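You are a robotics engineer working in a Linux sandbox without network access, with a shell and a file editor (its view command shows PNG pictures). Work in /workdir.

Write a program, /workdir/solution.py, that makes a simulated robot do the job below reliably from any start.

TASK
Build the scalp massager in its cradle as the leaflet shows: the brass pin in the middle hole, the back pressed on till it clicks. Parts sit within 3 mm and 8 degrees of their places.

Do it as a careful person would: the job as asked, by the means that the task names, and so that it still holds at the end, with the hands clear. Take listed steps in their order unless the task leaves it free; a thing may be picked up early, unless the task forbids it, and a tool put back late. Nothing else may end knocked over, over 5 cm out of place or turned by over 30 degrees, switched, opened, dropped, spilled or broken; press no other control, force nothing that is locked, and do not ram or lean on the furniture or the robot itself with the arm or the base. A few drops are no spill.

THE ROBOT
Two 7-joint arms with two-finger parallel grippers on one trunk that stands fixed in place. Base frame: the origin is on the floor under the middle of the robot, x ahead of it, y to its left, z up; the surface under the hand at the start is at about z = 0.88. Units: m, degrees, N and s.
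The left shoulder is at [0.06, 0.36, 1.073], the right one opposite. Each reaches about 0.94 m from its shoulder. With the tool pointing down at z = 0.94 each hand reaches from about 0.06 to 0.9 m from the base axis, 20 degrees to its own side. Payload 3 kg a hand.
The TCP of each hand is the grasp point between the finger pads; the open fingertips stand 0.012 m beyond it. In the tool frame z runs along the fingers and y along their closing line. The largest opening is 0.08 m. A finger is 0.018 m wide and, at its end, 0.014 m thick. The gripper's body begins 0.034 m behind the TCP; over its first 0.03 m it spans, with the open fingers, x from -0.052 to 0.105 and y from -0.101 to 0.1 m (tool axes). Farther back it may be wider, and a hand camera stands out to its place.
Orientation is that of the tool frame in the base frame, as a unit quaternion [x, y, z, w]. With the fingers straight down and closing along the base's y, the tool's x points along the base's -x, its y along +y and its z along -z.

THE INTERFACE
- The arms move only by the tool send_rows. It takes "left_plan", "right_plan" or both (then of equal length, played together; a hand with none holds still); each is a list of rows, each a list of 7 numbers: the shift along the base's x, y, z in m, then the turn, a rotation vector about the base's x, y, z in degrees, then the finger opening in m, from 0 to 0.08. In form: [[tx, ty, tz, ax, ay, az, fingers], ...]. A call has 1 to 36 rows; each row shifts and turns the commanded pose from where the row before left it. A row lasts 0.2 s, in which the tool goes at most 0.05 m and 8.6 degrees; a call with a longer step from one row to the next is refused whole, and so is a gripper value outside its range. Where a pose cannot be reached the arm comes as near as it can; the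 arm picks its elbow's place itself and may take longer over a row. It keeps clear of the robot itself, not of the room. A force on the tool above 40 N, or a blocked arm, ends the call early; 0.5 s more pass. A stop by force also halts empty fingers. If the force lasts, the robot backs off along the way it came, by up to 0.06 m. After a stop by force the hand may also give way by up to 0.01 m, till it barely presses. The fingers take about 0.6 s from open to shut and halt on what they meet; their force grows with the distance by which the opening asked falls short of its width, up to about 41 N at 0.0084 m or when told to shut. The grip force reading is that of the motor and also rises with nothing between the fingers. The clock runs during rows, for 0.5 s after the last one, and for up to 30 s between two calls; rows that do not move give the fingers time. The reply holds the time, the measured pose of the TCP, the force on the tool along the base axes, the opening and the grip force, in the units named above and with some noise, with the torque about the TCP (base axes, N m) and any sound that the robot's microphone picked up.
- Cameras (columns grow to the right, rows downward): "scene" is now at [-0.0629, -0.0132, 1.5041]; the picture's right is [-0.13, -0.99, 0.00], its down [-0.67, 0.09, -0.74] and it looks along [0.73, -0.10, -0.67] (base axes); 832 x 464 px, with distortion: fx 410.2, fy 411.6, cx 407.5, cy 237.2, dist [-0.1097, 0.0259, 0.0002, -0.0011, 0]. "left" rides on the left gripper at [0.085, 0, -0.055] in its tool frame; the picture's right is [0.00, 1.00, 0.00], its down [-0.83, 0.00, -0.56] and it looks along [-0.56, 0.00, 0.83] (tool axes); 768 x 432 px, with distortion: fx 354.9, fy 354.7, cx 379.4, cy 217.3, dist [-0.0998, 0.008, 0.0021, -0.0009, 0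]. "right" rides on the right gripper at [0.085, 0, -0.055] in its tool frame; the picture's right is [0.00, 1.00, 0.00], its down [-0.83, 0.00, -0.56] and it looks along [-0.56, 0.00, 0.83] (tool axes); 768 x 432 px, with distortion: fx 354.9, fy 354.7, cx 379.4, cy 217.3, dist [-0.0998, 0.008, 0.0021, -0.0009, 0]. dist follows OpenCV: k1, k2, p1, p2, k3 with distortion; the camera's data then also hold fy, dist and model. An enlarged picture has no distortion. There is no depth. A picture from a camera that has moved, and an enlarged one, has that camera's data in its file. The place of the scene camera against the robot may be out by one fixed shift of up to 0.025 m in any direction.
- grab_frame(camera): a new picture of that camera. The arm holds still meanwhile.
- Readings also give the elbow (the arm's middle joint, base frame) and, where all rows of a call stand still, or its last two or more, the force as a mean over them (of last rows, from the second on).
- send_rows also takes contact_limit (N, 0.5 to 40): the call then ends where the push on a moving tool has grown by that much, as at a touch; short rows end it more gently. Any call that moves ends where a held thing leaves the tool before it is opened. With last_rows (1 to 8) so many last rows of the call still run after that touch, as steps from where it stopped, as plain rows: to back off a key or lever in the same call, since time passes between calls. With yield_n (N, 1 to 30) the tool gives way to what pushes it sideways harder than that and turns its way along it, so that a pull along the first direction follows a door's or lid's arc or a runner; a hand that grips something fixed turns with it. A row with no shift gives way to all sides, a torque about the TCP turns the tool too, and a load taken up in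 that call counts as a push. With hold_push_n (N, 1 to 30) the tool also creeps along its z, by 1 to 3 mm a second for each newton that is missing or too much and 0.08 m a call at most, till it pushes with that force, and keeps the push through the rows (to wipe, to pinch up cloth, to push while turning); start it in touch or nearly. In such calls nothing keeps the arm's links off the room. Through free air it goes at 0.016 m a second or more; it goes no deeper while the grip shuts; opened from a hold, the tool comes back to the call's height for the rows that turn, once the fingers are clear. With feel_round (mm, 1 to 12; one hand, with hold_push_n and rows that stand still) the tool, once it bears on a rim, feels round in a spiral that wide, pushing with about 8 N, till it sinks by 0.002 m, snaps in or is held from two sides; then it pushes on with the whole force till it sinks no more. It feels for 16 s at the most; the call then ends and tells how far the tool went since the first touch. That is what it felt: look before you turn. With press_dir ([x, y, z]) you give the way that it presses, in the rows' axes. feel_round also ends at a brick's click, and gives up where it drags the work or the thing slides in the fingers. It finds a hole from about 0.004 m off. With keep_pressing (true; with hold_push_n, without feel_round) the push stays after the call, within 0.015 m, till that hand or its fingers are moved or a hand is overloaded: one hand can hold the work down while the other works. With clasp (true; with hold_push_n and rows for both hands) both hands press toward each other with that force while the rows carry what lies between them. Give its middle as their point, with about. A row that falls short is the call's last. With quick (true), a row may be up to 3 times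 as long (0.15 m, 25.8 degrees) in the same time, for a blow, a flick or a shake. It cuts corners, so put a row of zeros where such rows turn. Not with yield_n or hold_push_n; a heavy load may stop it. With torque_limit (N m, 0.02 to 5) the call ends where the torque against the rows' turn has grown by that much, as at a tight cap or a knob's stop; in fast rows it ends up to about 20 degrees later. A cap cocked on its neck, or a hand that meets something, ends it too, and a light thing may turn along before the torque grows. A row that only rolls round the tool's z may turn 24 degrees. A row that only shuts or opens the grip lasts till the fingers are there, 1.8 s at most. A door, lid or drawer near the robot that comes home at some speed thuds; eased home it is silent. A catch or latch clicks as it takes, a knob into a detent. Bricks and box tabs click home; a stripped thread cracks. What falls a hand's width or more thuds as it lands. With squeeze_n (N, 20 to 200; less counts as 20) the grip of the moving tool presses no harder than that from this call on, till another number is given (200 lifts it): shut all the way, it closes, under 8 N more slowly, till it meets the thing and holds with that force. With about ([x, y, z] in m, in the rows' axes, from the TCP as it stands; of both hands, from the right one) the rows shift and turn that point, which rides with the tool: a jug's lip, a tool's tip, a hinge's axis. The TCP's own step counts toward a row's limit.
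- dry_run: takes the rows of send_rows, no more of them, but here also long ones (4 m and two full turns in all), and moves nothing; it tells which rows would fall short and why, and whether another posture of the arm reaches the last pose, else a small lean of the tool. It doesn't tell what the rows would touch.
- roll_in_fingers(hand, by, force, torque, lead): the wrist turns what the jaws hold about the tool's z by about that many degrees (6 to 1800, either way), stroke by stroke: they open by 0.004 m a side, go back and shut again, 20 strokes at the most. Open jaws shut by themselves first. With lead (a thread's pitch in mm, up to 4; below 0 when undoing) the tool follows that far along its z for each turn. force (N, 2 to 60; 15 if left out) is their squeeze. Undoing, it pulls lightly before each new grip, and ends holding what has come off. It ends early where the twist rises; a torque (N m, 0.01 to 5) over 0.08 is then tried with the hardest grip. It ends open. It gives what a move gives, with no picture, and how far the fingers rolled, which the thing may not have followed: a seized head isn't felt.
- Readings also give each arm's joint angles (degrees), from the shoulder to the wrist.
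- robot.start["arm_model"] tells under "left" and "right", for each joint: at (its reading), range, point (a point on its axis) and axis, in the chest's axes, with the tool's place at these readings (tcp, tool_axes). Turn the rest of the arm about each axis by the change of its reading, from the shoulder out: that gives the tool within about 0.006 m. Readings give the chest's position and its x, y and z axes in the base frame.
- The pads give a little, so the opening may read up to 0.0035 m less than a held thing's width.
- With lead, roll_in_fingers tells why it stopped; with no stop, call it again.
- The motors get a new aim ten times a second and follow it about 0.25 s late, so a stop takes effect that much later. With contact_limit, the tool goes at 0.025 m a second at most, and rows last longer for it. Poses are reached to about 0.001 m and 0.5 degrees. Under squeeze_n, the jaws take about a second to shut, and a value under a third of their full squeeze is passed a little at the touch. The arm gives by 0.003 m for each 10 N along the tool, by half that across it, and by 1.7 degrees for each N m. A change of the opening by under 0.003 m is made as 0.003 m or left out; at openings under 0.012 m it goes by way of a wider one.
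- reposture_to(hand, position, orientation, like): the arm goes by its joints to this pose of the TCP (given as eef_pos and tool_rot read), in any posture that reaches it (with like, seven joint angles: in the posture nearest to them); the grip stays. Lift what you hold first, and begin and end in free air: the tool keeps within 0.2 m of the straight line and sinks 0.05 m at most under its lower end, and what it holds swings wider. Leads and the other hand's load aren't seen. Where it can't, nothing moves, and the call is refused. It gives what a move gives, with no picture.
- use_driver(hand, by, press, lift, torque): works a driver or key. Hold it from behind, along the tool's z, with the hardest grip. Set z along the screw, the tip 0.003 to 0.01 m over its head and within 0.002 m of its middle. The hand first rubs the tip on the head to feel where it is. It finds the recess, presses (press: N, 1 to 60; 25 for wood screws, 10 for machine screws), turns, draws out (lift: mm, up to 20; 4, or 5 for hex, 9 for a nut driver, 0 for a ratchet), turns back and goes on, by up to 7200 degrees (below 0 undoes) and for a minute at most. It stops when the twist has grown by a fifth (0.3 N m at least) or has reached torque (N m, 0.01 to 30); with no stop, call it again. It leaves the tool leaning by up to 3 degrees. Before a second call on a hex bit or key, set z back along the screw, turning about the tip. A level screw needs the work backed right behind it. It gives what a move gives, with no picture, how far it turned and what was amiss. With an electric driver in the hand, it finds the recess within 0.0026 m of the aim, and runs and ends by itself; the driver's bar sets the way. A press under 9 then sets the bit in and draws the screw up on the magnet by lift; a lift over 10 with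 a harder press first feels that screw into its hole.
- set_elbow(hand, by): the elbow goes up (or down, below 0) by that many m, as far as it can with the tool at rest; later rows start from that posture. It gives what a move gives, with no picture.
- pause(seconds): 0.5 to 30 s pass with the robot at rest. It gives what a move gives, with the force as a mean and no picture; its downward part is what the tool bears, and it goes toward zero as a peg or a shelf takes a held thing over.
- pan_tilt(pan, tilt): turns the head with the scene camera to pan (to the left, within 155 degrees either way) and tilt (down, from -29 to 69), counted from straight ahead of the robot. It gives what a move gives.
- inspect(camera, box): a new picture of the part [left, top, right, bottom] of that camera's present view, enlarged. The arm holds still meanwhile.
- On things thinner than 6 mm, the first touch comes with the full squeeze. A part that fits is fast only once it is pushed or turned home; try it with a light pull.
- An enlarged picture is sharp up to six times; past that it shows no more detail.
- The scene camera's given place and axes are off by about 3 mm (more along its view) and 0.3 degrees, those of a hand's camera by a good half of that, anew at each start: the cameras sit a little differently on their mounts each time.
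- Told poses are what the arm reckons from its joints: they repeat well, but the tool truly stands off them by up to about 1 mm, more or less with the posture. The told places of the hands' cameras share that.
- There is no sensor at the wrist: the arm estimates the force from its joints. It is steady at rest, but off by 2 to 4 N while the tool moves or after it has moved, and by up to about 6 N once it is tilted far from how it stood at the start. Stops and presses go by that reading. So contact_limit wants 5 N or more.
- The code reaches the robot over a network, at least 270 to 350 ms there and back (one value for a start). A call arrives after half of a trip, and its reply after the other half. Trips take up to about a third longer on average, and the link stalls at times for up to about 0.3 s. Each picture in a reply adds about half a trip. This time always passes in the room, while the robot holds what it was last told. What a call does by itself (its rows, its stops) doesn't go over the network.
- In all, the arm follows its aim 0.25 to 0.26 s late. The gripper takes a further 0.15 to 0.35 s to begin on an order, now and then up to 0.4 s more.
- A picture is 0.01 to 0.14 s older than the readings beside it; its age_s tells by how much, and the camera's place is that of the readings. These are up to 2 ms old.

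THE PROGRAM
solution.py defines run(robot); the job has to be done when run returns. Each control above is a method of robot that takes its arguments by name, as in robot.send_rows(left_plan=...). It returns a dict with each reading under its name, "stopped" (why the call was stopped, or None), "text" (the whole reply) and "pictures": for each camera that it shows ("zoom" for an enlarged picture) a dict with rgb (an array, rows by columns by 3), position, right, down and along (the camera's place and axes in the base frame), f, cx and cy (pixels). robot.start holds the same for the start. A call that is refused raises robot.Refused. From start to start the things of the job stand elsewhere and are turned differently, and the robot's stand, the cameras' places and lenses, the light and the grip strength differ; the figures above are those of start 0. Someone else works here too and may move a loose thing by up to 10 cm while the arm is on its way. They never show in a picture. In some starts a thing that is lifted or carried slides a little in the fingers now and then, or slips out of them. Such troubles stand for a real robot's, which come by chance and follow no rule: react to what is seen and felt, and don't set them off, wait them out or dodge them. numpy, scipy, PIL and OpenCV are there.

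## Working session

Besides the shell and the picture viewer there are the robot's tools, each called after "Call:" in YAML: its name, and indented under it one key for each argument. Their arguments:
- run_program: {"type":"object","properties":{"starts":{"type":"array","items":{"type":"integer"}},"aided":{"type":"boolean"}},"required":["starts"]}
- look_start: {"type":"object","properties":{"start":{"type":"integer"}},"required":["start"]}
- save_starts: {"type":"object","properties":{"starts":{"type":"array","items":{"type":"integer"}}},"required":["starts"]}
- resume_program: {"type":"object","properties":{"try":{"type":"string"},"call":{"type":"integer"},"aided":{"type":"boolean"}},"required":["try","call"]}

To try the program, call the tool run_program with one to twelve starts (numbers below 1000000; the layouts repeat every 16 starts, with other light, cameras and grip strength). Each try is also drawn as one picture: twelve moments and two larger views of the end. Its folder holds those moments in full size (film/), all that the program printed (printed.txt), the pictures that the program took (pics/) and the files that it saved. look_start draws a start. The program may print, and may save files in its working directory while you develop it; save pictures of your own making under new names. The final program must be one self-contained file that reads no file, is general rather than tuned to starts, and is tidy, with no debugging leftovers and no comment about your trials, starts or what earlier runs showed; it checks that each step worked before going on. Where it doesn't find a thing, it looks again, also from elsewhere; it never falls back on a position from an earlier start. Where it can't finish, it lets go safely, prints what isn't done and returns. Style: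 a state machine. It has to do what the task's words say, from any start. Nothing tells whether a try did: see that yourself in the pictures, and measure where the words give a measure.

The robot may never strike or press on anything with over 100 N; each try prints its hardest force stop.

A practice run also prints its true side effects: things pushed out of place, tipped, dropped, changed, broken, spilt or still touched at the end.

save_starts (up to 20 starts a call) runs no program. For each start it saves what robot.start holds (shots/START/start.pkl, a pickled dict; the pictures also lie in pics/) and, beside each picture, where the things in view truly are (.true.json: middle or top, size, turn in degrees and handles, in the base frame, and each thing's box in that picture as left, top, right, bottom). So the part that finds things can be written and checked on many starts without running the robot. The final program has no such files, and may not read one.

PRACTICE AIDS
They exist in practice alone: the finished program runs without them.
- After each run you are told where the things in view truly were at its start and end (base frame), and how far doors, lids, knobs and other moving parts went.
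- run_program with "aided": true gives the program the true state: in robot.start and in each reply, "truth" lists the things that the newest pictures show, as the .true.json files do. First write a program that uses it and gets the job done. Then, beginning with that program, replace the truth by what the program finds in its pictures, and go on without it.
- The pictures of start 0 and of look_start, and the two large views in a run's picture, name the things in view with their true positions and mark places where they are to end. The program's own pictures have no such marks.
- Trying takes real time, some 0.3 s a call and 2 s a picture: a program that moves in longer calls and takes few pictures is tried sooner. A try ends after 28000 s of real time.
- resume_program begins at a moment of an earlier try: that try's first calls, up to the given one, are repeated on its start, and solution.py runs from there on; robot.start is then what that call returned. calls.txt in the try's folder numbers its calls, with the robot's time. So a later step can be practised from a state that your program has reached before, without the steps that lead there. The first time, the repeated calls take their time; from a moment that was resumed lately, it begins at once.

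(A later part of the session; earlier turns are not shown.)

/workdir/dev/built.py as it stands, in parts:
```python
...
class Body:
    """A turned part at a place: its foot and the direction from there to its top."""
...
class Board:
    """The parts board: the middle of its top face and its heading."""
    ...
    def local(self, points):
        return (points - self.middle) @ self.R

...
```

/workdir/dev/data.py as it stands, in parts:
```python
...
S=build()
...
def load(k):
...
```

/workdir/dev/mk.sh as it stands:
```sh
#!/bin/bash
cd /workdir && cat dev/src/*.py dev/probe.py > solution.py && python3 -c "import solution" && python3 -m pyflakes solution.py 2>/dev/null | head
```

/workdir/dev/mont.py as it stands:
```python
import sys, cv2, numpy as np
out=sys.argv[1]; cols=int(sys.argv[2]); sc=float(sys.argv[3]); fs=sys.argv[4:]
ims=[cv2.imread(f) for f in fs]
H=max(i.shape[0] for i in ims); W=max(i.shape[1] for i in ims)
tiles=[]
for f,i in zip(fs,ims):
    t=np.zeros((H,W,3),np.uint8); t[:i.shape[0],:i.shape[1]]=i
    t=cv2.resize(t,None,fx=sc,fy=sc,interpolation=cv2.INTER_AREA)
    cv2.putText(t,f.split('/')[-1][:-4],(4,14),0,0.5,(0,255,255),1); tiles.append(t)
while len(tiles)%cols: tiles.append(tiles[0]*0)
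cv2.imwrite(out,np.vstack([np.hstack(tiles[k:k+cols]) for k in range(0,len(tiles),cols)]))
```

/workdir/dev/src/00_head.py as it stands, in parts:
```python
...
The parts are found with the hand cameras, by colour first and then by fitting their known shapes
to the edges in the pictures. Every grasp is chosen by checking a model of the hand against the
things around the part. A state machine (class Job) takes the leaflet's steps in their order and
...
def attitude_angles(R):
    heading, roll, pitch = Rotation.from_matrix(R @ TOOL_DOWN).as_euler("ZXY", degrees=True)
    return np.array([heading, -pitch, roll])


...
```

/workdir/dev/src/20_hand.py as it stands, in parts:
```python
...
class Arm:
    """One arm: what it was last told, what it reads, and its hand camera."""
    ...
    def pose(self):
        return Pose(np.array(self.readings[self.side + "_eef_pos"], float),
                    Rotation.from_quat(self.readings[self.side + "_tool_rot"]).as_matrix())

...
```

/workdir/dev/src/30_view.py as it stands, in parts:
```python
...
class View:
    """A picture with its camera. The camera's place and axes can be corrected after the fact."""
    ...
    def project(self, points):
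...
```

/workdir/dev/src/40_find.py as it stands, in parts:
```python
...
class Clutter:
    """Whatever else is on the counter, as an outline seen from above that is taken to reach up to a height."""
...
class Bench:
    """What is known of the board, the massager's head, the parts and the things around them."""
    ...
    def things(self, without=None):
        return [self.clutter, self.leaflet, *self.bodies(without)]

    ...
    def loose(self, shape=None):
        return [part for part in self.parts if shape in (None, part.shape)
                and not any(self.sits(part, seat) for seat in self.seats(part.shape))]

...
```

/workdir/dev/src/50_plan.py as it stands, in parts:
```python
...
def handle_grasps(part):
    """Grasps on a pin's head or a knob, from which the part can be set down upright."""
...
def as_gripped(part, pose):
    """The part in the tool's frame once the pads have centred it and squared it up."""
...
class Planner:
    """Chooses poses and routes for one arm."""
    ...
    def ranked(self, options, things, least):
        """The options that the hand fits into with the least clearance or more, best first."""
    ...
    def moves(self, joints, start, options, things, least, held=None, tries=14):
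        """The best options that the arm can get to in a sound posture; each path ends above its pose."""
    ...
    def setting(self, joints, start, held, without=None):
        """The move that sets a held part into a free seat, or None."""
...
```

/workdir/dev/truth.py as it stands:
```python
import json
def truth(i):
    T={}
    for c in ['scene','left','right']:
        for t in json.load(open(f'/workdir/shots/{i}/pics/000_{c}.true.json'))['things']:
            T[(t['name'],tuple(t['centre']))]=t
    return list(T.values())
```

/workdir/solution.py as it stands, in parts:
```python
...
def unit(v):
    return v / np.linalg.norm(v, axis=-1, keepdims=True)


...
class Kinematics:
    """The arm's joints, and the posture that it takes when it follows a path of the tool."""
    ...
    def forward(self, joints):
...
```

```bash
cd /workdir && ls runs/013_start2/pics | sed -n 1,400p | grep -E "^(25[01]|238|237)" ; ls runs/013_start2/film; cat dev/data.py dev/sim.py | head -90
```

```text
250_left.json
250_left.png
00_0s.png
01_32s.png
02_66s.png
03_105s.png
04_151s.png
05_195s.png
06_278s.png
07_366s.png
08_525s.png
09_741s.png
10_834s.png
11_941s.png
import sys, pickle, glob, types, importlib, json
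import numpy as np, cv2
def build():
    src=''.join(open(f).read() for f in sorted(glob.glob('/workdir/dev/src/*.py')))
    open('/workdir/dev/built.py','w').write(src)
    sys.path.insert(0,'/workdir/dev'); return importlib.import_module('built')
S=build()
class FakeArm:
    def __init__(s,side,start=None): s.side=side; s.camera_error=np.zeros((2,3)); s.board_colour=np.zeros(3,np.float32); s.readings={}
    pose=S.Arm.pose; width=S.Arm.width
def load(k):
    f=sorted(glob.glob(f'/workdir/runs/01[01]_start{k}/views.pkl'))[-1]
    start,out,truth=pickle.load(open(f,'rb'))
    arms={s:FakeArm(s) for s in ('left','right')}; V={'left':[],'right':[],'scene':[]}
    for pic,side,rd in out:
        if side=='scene': V['scene'].append(S.View(pic)); continue
        if pic.get('dist') is None: continue
        arms[side].readings=rd; V[side].append(S.View(pic,arms[side]))
    return start,V,truth,arms
SH={'wooden pin':'WOOD','brass pin':'BRASS','pressure disc':'DISC','massager back':'BACK','massager head':'HEAD'}
def bodies(truth):
    out=[]
    for t in truth:
        if t['name'] in SH:
            sh=getattr(S,SH[t['name']]); ax=S.direction(t['yaw']-90,90-t['tilt'])
            out.append(S.Body(sh,np.array(t['centre'])-ax*sh.length/2,ax))
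    return out
def draw(view,things,occl=(),scale=2,col=(0,255,255),im=None):
    if im is None: im=cv2.resize(np.ascontiguousarray(view.rgb[:,:,::-1]),None,fx=scale,fy=scale,interpolation=cv2.INTER_CUBIC)
    for b in things:
        p,t=b.edges(view.eye)
        if not len(p): continue
        p=p[view.shows(p,list(occl))]
        if not len(p): continue
        for u in view.project(p): cv2.circle(im,tuple(np.round(((u+0.5)*scale-0.5)*8).astype(int)),6,col,-1,cv2.LINE_AA,3)
    return im
from data import *
from truth import truth as TR
import time
np.set_printoptions(precision=1,suppress=True,linewidth=170)
z=0.892; MM=0.001
class Cl(S.Clutter):
    def __init__(s,board):
        s.board,s.height=board,board.counter+24*MM
        xs,ys=(np.arange(-h,h,s.CELL) for h in s.HALF); X,Y=np.meshgrid(xs,ys,indexing='ij')
        q=np.stack([X+.095,Y-.32],-1)@S.yaw(2)[:2,:2]
        t=((np.abs(q)<[.11,.085]).all(-1))|(np.hypot(X-.04,Y+.31)<.08)|((X>0.18)&(np.abs(Y)<.3))
        s.field=(S.ndimage.distance_transform_edt(~t)-S.ndimage.distance_transform_edt(t))*s.CELL; s.field-=np.sign(s.field)*s.CELL/2
class R:
    def __init__(s,k): s.start=pickle.load(open(f'/workdir/shots/{k}/start.pkl','rb'))
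FIX={(4,-112):153,(4,-169):-24,(8,-80):23}
def setup(k):
    T=bodies(TR(k)); head=[b for b in T if b.shape is S.HEAD][0]; head=S.Body(S.HEAD,[*head.foot[:2],0.924])
    board=S.Board([*head.foot[:2],z],0); parts=[]
    for b in T:
        if b.shape is S.HEAD: continue
        rel=np.round((b.middle-board.middle)*1e3)
        if b.shape is S.DISC and b.axis[2]<0.99:
            ax=S.direction(180,90-S.angle_between(b.axis,S.UP)); b=S.Body(S.DISC,b.middle-ax*0.0095,ax)
        elif b.shape in S.PINS and b.axis[2]<0.5:
            b=b.moved(0,S.yaw(FIX.get((k,int(rel[0])),0))); b=b.moved(S.UP*(board.ground(b.middle)-b.skin()[:,2].min()))
        elif b.shape not in S.PINS: b=S.Body(b.shape,[*b.foot[:2],z])
        parts.append(b)
    r=R(k); arms={s:S.Arm(r,s,dict(r.start)) for s in ('left','right')}
    return S.Bench(board,Cl(board),head,30.,parts),arms
def desc(m): return 'None' if m is None else f'{S.attitude_angles(m.pose.R).round()} o{m.opening*1e3:.0f} c{m.clearance*1e3:.1f} J6 {np.degrees(m.joints[5]):.0f}'
```

```bash
cd /workdir && ls runs/013_start3/pics | grep zoom.png | tr '\n' ' '; python3 dev/mont.py /tmp/m.png 3 0.6 runs/013_start3/pics/{022,024,071,200,202,251}_zoom.png runs/013_start2/pics/250_left.png runs/013_start2/pics/237_left.png runs/013_start2/pics/136_left.png
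```

```text
032_zoom.png 035_zoom.png 068_zoom.png 096_zoom.png 098_zoom.png 127_zoom.png 145_zoom.png 163_zoom.png 180_zoom.png 198_zoom.png 223_zoom.png 241_zoom.png 243_zoom.png 268_zoom.png 296_zoom.png 321_zoom.png 338_zoom.png 355_zoom.png [ WARN:0@0.016] global loadsave.cpp:275 findDecoder imread_('runs/013_start3/pics/022_zoom.png'): can't open/read file: check file path/integrity
[ WARN:0@0.016] global loadsave.cpp:275 findDecoder imread_('runs/013_start3/pics/024_zoom.png'): can't open/read file: check file path/integrity
[ WARN:0@0.016] global loadsave.cpp:275 findDecoder imread_('runs/013_start3/pics/071_zoom.png'): can't open/read file: check file path/integrity
[ WARN:0@0.016] global loadsave.cpp:275 findDecoder imread_('runs/013_start3/pics/200_zoom.png'): can't open/read file: check file path/integrity
[ WARN:0@0.016] global loadsave.cpp:275 findDecoder imread_('runs/013_start3/pics/202_zoom.png'): can't open/read file: check file path/integrity
[ WARN:0@0.016] global loadsave.cpp:275 findDecoder imread_('runs/013_start3/pics/251_zoom.png'): can't open/read file: check file path/integrity
[ WARN:0@0.032] global loadsave.cpp:275 findDecoder imread_('runs/013_start2/pics/237_left.png'): can't open/read file: check file path/integrity
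Traceback (most recent call last):
  File "/workdir/dev/mont.py", line 4, in <module>
    H=max(i.shape[0] for i in ims); W=max(i.shape[1] for i in ims)
  File "/workdir/dev/mont.py", line 4, in <genexpr>
    H=max(i.shape[0] for i in ims); W=max(i.shape[1] for i in ims)
          ^^^^^^^
AttributeError: 'NoneType' object has no attribute 'shape'
```

```bash
cd /workdir && cat > dev/pic.py <<'EOF'
import sys,glob,re,os
def pics(d):
    calls=[int(l.split()[0]) for l in open(d+'/calls.txt') if re.search('grab_frame|inspect',l)]
    files=[f for f in sorted(glob.glob(d+'/pics/*.png'),key=lambda f:int(os.path.basename(f).split('_')[0])) if not os.path.basename(f).startswith('000_')]
    assert len(calls)==len(files),(len(calls),len(files))
    return dict(zip(calls,files))
if __name__=='__main__':
    m=pics(sys.argv[1]); print(*[m[max(c for c in m if c<=int(a))] for a in sys.argv[2:]])
EOF
python3 dev/mont.py /tmp/m.png 3 0.6 $(python3 dev/pic.py runs/013_start3 23 25 72 201 203 252) $(python3 dev/pic.py runs/013_start2 251 238 137); cat $(python3 dev/pic.py runs/013_start2 251 | sed s/png/json/) | head -c 600
```

```text
{"position": [0.723, 0.0438, 0.9985], "right": [-0.086, 0.9963, -0.0011], "down": [0.7213, 0.0631, 0.6897], "along": [0.6873, 0.0586, -0.724], "f": 354.9, "cx": 379.4, "cy": 217.3, "fy": 354.7, "dist": [-0.0998, 0.008, 0.0021, -0.0009, 0], "model": "radial", "age_s": 0.113}
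```

View /tmp/m.png

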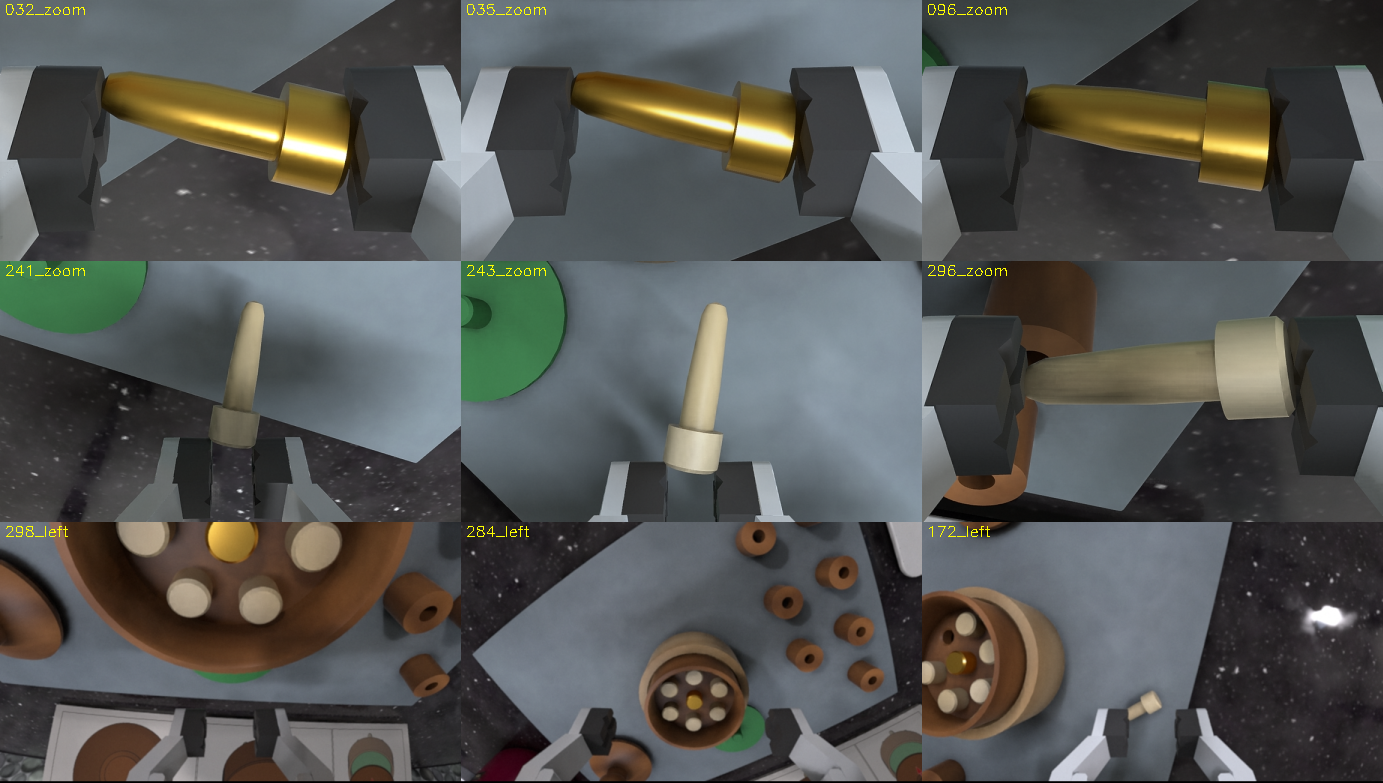

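```bash
cd /workdir && cat > /tmp/w.py <<'EOF'
import sys; sys.path.insert(0,'/workdir/dev')
from data import *
ims=[]
for k in (1,0):
    st=pickle.load(open(f'/workdir/shots/{k}/start.pkl','rb'))
    v=S.View(st['pictures']['scene']); im=np.ascontiguousarray(v.rgb[:,:,::-1]).copy()
    for y in (0.4,0.5,0.6,0.7):
        P=np.array([[x,y,0.88] for x in np.arange(0.2,1.1,0.01)])
        for u,p in zip(v.project(P),P):
            cv2.circle(im,tuple(u.astype(int)),2 if abs(p[0]*10-round(p[0]*10))<1e-3 else 0,(0,255,255),-1)
        cv2.putText(im,str(y),tuple(v.project(P[30]).astype(int)),0,0.4,(0,0,255),1)
    ims.append(im)
cv2.imwrite('/tmp/m.png',np.vstack(ims))
EOF
python3 /tmp/w.py
```

```text
(no output)
```

View /tmp/m.png

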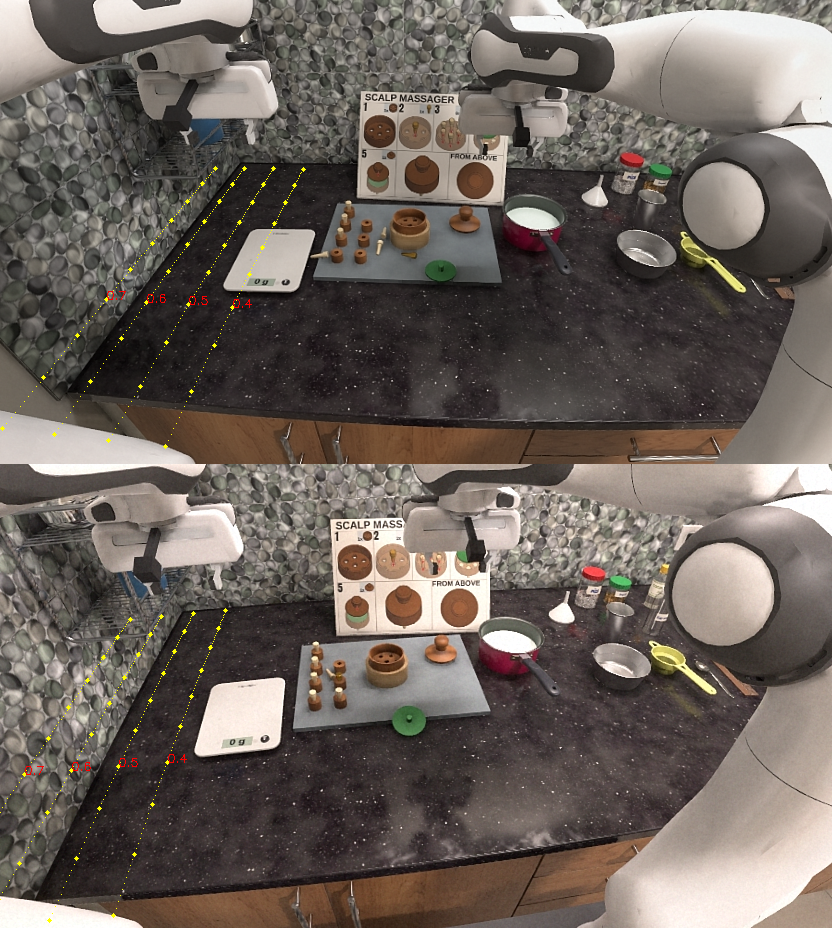

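```bash
cd /workdir && cat > dev/elbow.py <<'EOF'
import sys,re; sys.path.insert(0,'/workdir/dev')
from data import *
import ast
def trace(d):
    k=int(d.split('start')[-1]); st=pickle.load(open(f'/workdir/shots/{k%16}/start.pkl','rb')); K=S.Kinematics(st['arm_model']['left'],st['chest position'])
    out=[]
    for l in open(d+'/detail.txt'):
        m=re.search(r'left_joint angles: (\[[^\]]*\]).*left_elbow: (\[[^\]]*\])',l)
        if m:
            j=np.radians(ast.literal_eval(m[1])); _,P,_=K.forward(j)
            n=S.unit(np.cross(S.UP,P[5]-P[0])); out.append((int(l.split()[1]),(P[3]-P[0])@n,P[3][1],P[5][1],P[5][2]))
    return np.array(out)
if __name__=='__main__':
  for d in sys.argv[1:]:
    t=trace(d); print(d,'max elbow y %.3f wrist y %.3f min wrist z %.3f swivel'%(t[:,2].max(),t[:,3].max(),t[:,4].min()),np.round(t[:,1].min()*1e3),np.round(t[:,1].max()*1e3))
    if len(sys.argv)==2: print(' '.join('%d:%d'%(a,b*1e3) for a,b in t[::2,:2]))
EOF
python3 dev/elbow.py runs/013_start1 | cut -c1-900; python3 dev/elbow.py runs/013_start{0,2,3}
cat > /tmp/exp.py <<'EOF'
import numpy as np
def run(robot):
    def show(r): print(r['t'],r['left_eef_pos'],r['left_tool_rot'],r['left_joint angles'],r['left_elbow'],[l for l in r['text'].splitlines() if not l.startswith(('left_','right','chest','head','t:','truth'))])
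    show(robot.start)
    for by in (0.3,0.3,0.02):
        try: show(robot.set_elbow(hand='left',by=by))
        except robot.Refused as e: print('refused',e)
    show(robot.send_rows(left_plan=[[0,0,0,0,0,0,0.08]]*2))
EOF
cp /tmp/exp.py solution.py
```

```text
runs/013_start1 max elbow y 0.537 wrist y 0.361 min wrist z 1.076 swivel -89.0 175.0
1:5 6:16 10:43 14:-24 18:59 20:61 22:61 25:64 27:59 29:19 33:53 37:-30 41:78 43:81 45:112 48:115 51:113 53:50 57:78 59:81 61:70 64:78 67:72 69:59 73:84 75:88 77:75 80:82 83:77 85:58 89:73 91:76 93:76 96:78 99:76 101:83 105:56 107:61 109:132 112:141 115:136 117:29 121:10 123:11 125:72 128:123 130:125 132:33 134:29 138:74 142:-45 146:105 148:107 150:94 153:88 156:94 158:48 162:92 164:97 166:146 169:149 171:148 173:70 177:132 181:151 185:119 187:122 189:36 192:53 195:32 197:103 201:142 203:146 205:90 208:97 211:91 213:91 217:83 219:84 221:167 224:170 227:170 229:170 231:170 233:170 235:170 237:170 239:170 241:170 243:170 245:142 248:175 251:-61 255:-58 259:-84 263:-57 267:45 271:-64 275:-54 279:-53 304:13 308:39 312:-19 316:44 320:26 324:-81
runs/013_start0 max elbow y 0.374 wrist y 0.362 min wrist z 1.074 swivel -120.0 94.0
runs/013_start2 max elbow y 0.374 wrist y 0.363 min wrist z 1.072 swivel -137.0 93.0
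runs/013_start3 max elbow y 0.383 wrist y 0.364 min wrist z 1.075 swivel -225.0 124.0
```

Call:
resume_program:
  try: "013_start1"
  call: 54
  aided: true

```text
start 1: the program ran to its end; ended at 169 s after 4 calls; force stops 0; side effects: none; picture: runs/014_start1/film.png
truly, at the start (base frame, m): brass pin middle [0.664, 0.044, 0.898], turned -16.0 degrees; wooden pin middle [0.652, 0.254, 0.897], turned 2.0 degrees; wooden pin middle [0.685, 0.116, 0.897], turned 88.0 degrees; wooden pin middle [0.705, 0.21, 0.914], turned -90.0 degrees; wooden pin middle [0.765, 0.21, 0.914], turned -90.0 degrees; wooden pin middle [0.749, 0.109, 0.897], turned -89.0 degrees; wooden pin middle [0.825, 0.21, 0.914], turned -90.0 degrees; pressure disc middle [0.615, -0.03, 0.901], turned -21.0 degrees; massager back middle [0.795, -0.095, 0.919], turned -90.0 degrees; saucepan middle [0.703, -0.271, 0.922], turned -175.0 degrees; massager head middle [0.735, 0.045, 0.939], turned -90.0 degrees; massager parts board middle [0.735, 0.045, 0.906], turned -90.0 degrees; kitchen scale tare button middle [0.556, 0.307, 0.899], slid to -0.0 (shut 0.0, open 0.002); plastic jar middle [0.805, 0.538, 1.188], turned -90.0 degrees; kitchen scale middle [0.64, 0.365, 0.889], turned -88.0 degrees; massager leaflet middle [1.016, -0.008, 1.013], turned -93.0 degrees
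truly, at the end (base frame, m): brass pin middle [0.735, 0.045, 0.923], turned -15.0 degrees; wooden pin middle [0.651, 0.254, 0.896], turned 2.0 degrees; wooden pin middle [0.685, 0.116, 0.897], turned 88.0 degrees; wooden pin middle [0.705, 0.21, 0.914], turned -90.0 degrees; wooden pin middle [0.765, 0.21, 0.914], turned -90.0 degrees; wooden pin middle [0.749, 0.109, 0.897], turned -89.0 degrees; wooden pin middle [0.825, 0.21, 0.914], turned -90.0 degrees; pressure disc middle [0.615, -0.03, 0.901], turned -21.0 degrees; massager back middle [0.795, -0.095, 0.919], turned -90.0 degrees; massager head middle [0.735, 0.045, 0.939], turned -90.0 degrees; massager parts board middle [0.735, 0.045, 0.906], turned -90.0 degrees; massager leaflet middle [1.016, -0.008, 1.013], turned -93.0 degrees; saucepan middle [0.703, -0.271, 0.922], turned -175.0 degrees; kitchen scale tare button middle [0.556, 0.307, 0.899], slid to -0.0 (shut 0.0, open 0.002); kitchen scale middle [0.64, 0.365, 0.889], turned -88.0 degrees
truly, parts that move: kitchen scale tare button slides from 0 (shut) to 2 (open) mm: -0 at the start, -0 to -0 on the way, -0 at the end
163.9 [0.7318, 0.0358, 1.0164] [0.812, 0.57, 0.1, -0.071] [7.3, 48.2, 37.8, 62.2, -41.1, 83.4, -66.8] [0.33, 0.274, 1.2349] ['taken']
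165.7 [0.7317, 0.0358, 1.0168] [0.813, 0.569, 0.1, -0.071] [22.8, 42.7, 10.3, 63.7, -21.3, 77.6, -74.1] [0.307, 0.2401, 1.25] ['left hand out of reach, approached as far as the arm can: row 1']
166.8 [0.7317, 0.0359, 1.0165] [0.812, 0.57, 0.1, -0.071] [22.8, 42.7, 10.3, 63.8, -21.4, 77.6, -74.1] [0.307, 0.2401, 1.25] ['left hand out of reach, approached as far as the arm can: row 1']
167.9 [0.7317, 0.0359, 1.0165] [0.812, 0.57, 0.1, -0.071] [22.8, 42.7, 10.3, 63.8, -21.4, 77.6, -74.1] [0.307, 0.2401, 1.25] []
169.1 [0.7317, 0.0359, 1.0165] [0.812, 0.57, 0.1, -0.071] [22.8, 42.7, 10.3, 63.8, -21.4, 77.6, -74.1] [0.307, 0.2401, 1.25] ["left joints allow a turn about the tool's z of: [140.0, -200.0]"]
```

```bash
cd /workdir && dev/mk.sh; cat > dev/state.py <<'EOF'
from data import *
import time
np.set_printoptions(precision=1,suppress=True,linewidth=170)
MM=0.001
def state(f):
    d=pickle.load(open(f,'rb')); board=S.Board(*d['board'])
    cl=S.Clutter.__new__(S.Clutter); cl.board,cl.height,cl.field=board,board.counter+24*MM,d['clutter']
    sh={s.name:s for s in (S.WOOD,S.BRASS,S.DISC,S.BACK)}
    bench=S.Bench(board,cl,S.Body(S.HEAD,*d['head']),d['heading'],[S.Body(sh[n],f,a) for n,f,a in d['parts']])
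    r=types.SimpleNamespace(start={'arm_model':d['model'],'chest position':d['chest'],'pictures':{'left':None,'right':None}})
    return bench,{s:S.Arm(r,s,d['readings']) for s in ('left','right')}
def desc(m): return 'None' if m is None else f'{S.attitude_angles(m.pose.R).round()} o{m.opening*1e3:.0f} c{m.clearance*1e3:.1f} J {np.degrees(m.joints).round()}'
EOF
cat > /tmp/a.py <<'EOF'
import sys; sys.path.insert(0,'/workdir/dev')
from state import *
for n in (151,174):
    b,arms=state(f'/workdir/runs/013_start0/state{n}.pkl'); a=arms['left']; P=S.Planner(a,b)
    pin=b.loose(S.WOOD)[0]; print(b.board.local(pin.foot)/MM,b.board.local(pin.top)/MM,np.degrees(a.joints))
    o=S.handle_grasps(pin); t=time.time()
    for k,(i,g) in enumerate(P.ranked(o,b.things(),1.8*MM)):
        if k%10==0 and k<60: print(S.attitude_angles(o.R[i]),round(g/MM,1))
    print(k,time.time()-t)
    for m in P.moves(a.joints,a.aim,o,b.things(),1.8*MM,tries=24):
        print(' ',desc(m),'->',desc(P.setting(m.joints,m.pose,S.as_gripped(pin,m.pose),pin)))
EOF
python3 /tmp/a.py; grep -E "cpu" runs/013_start3/detail.txt | awk '{printf "%s ",$4}'
```

```text
[-64.2  33.3   2.6] [-95.9   3.3   8. ] [  14.5   -5.1   22.6  130.   -35.3   32.  -116. ]
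[-136.6  -33.    -0. ] 5.5
5 0.15211200714111328
  [-137.  -33.   -0.] o25 c5.5 J [ 27.  35.  21.  97. -53.  62. -61.] -> None
  [43. 33.  0.] o25 c4.1 J [ 46.  33.  -2.  99. -40.  55. 113.] -> None
[-63.6  11.1   3. ] [-103.5   -6.7    8.1] [  13.8   -5.2   23.   130.4  -36.    31.2 -115.3]
[-155.8  -33.3    0. ] 5.6
3 0.1371617317199707
  [-156.  -33.    0.] o25 c5.6 J [ 25.  31.  22. 105. -61.  49. -71.] -> None
  [24. 33.  0.] o25 c5.6 J [ 46.  29.  -3. 106. -47.  41. 103.] -> None
4.4 5.7 2.8 0.2 0.9 1.0 1.1 2.9 0.4 2.7 0.2 2.3 0.3 0.3 0.1 0.0 
```

```bash
cd /workdir && grep -E "^[0-9.]+ 238 " runs/013_start2/log.txt | cut -c1-100; grep -E "^[0-9.]+ 234 " runs/013_start3/log.txt | cut -c1-100; cat runs/013_start*/log.txt | grep -E "^[0-9.]+ [0-9]+   (brass|wooden|pressure|back)" | awk '{n=$3; s=($3=="back")?$4:$5; if (s>-1) print n, int(s*20)/20}' | sort | uniq -c | awk '{printf "%s %s:%s  ",$2,$3,$1}'; echo; cat runs/013_start*/log.txt | grep usual | awk '{print $3, int($NF*20)/20}' | sort | uniq -c | awk '{printf "%s %s:%s  ",$2,$3,$1}'
```

```text
701.1 238 view shift [-0.1  0.1 -0.2]
701.1 238 head [-0.1 -0.  31.7] 29.0
701.1 238   brass pin 0.65 [ 0.1 -0.   0. ]
701.1 238   wooden pin 0.72 [-0.2  0.  -0. ]
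701.1 238   wooden pin 0.8 [-0.3 -0.2 -0.1]
701.1 238   wooden pin 0.37 [ 0.2 -0.3  0.1]
701.1 238 PRINT Setback: a wooden pin does not show in its place
701.1 238 > recover
701.1 238 > survey
724.3 234 view shift [ 0.2  0.1 -0.9]
724.3 234 head [-0.5  0.1 31.8] 30.0
724.3 234   brass pin 0.61 [ 0.3  0.1 -0. ]
724.3 234   wooden pin 0.71 [-0.3 -0.3  0. ]
724.3 234   wooden pin 0.74 [-0.3 -0.2 -0.1]
724.3 234   wooden pin 0.36 [ 0.4 -0.3  0.1]
724.3 234 PRINT Setback: a wooden pin does not show in its place
724.3 234 > recover
724.3 234 > survey
back 0.65:2  back 0.75:1  back 0.8:1  brass 0.45:2  brass 0.5:2  brass 0.55:11  brass 0.6:5  brass 0.65:5  brass 0.7:2  brass 0.85:1  pressure 0.7:1  pressure 0.8:1  pressure 0.85:2  wooden 0.35:2  wooden 0.45:1  wooden 0.5:2  wooden 0.55:6  wooden 0.6:8  wooden 0.65:16  wooden 0.7:16  wooden 0.75:11  wooden 0.8:11  wooden 0.85:3  wooden 0.9:3  
brass 0.65:1  brass 0.7:7  brass 0.75:13  brass 0.8:4  wooden 0.75:27  wooden 0.8:64  wooden 0.85:45  wooden 0.9:6  
```

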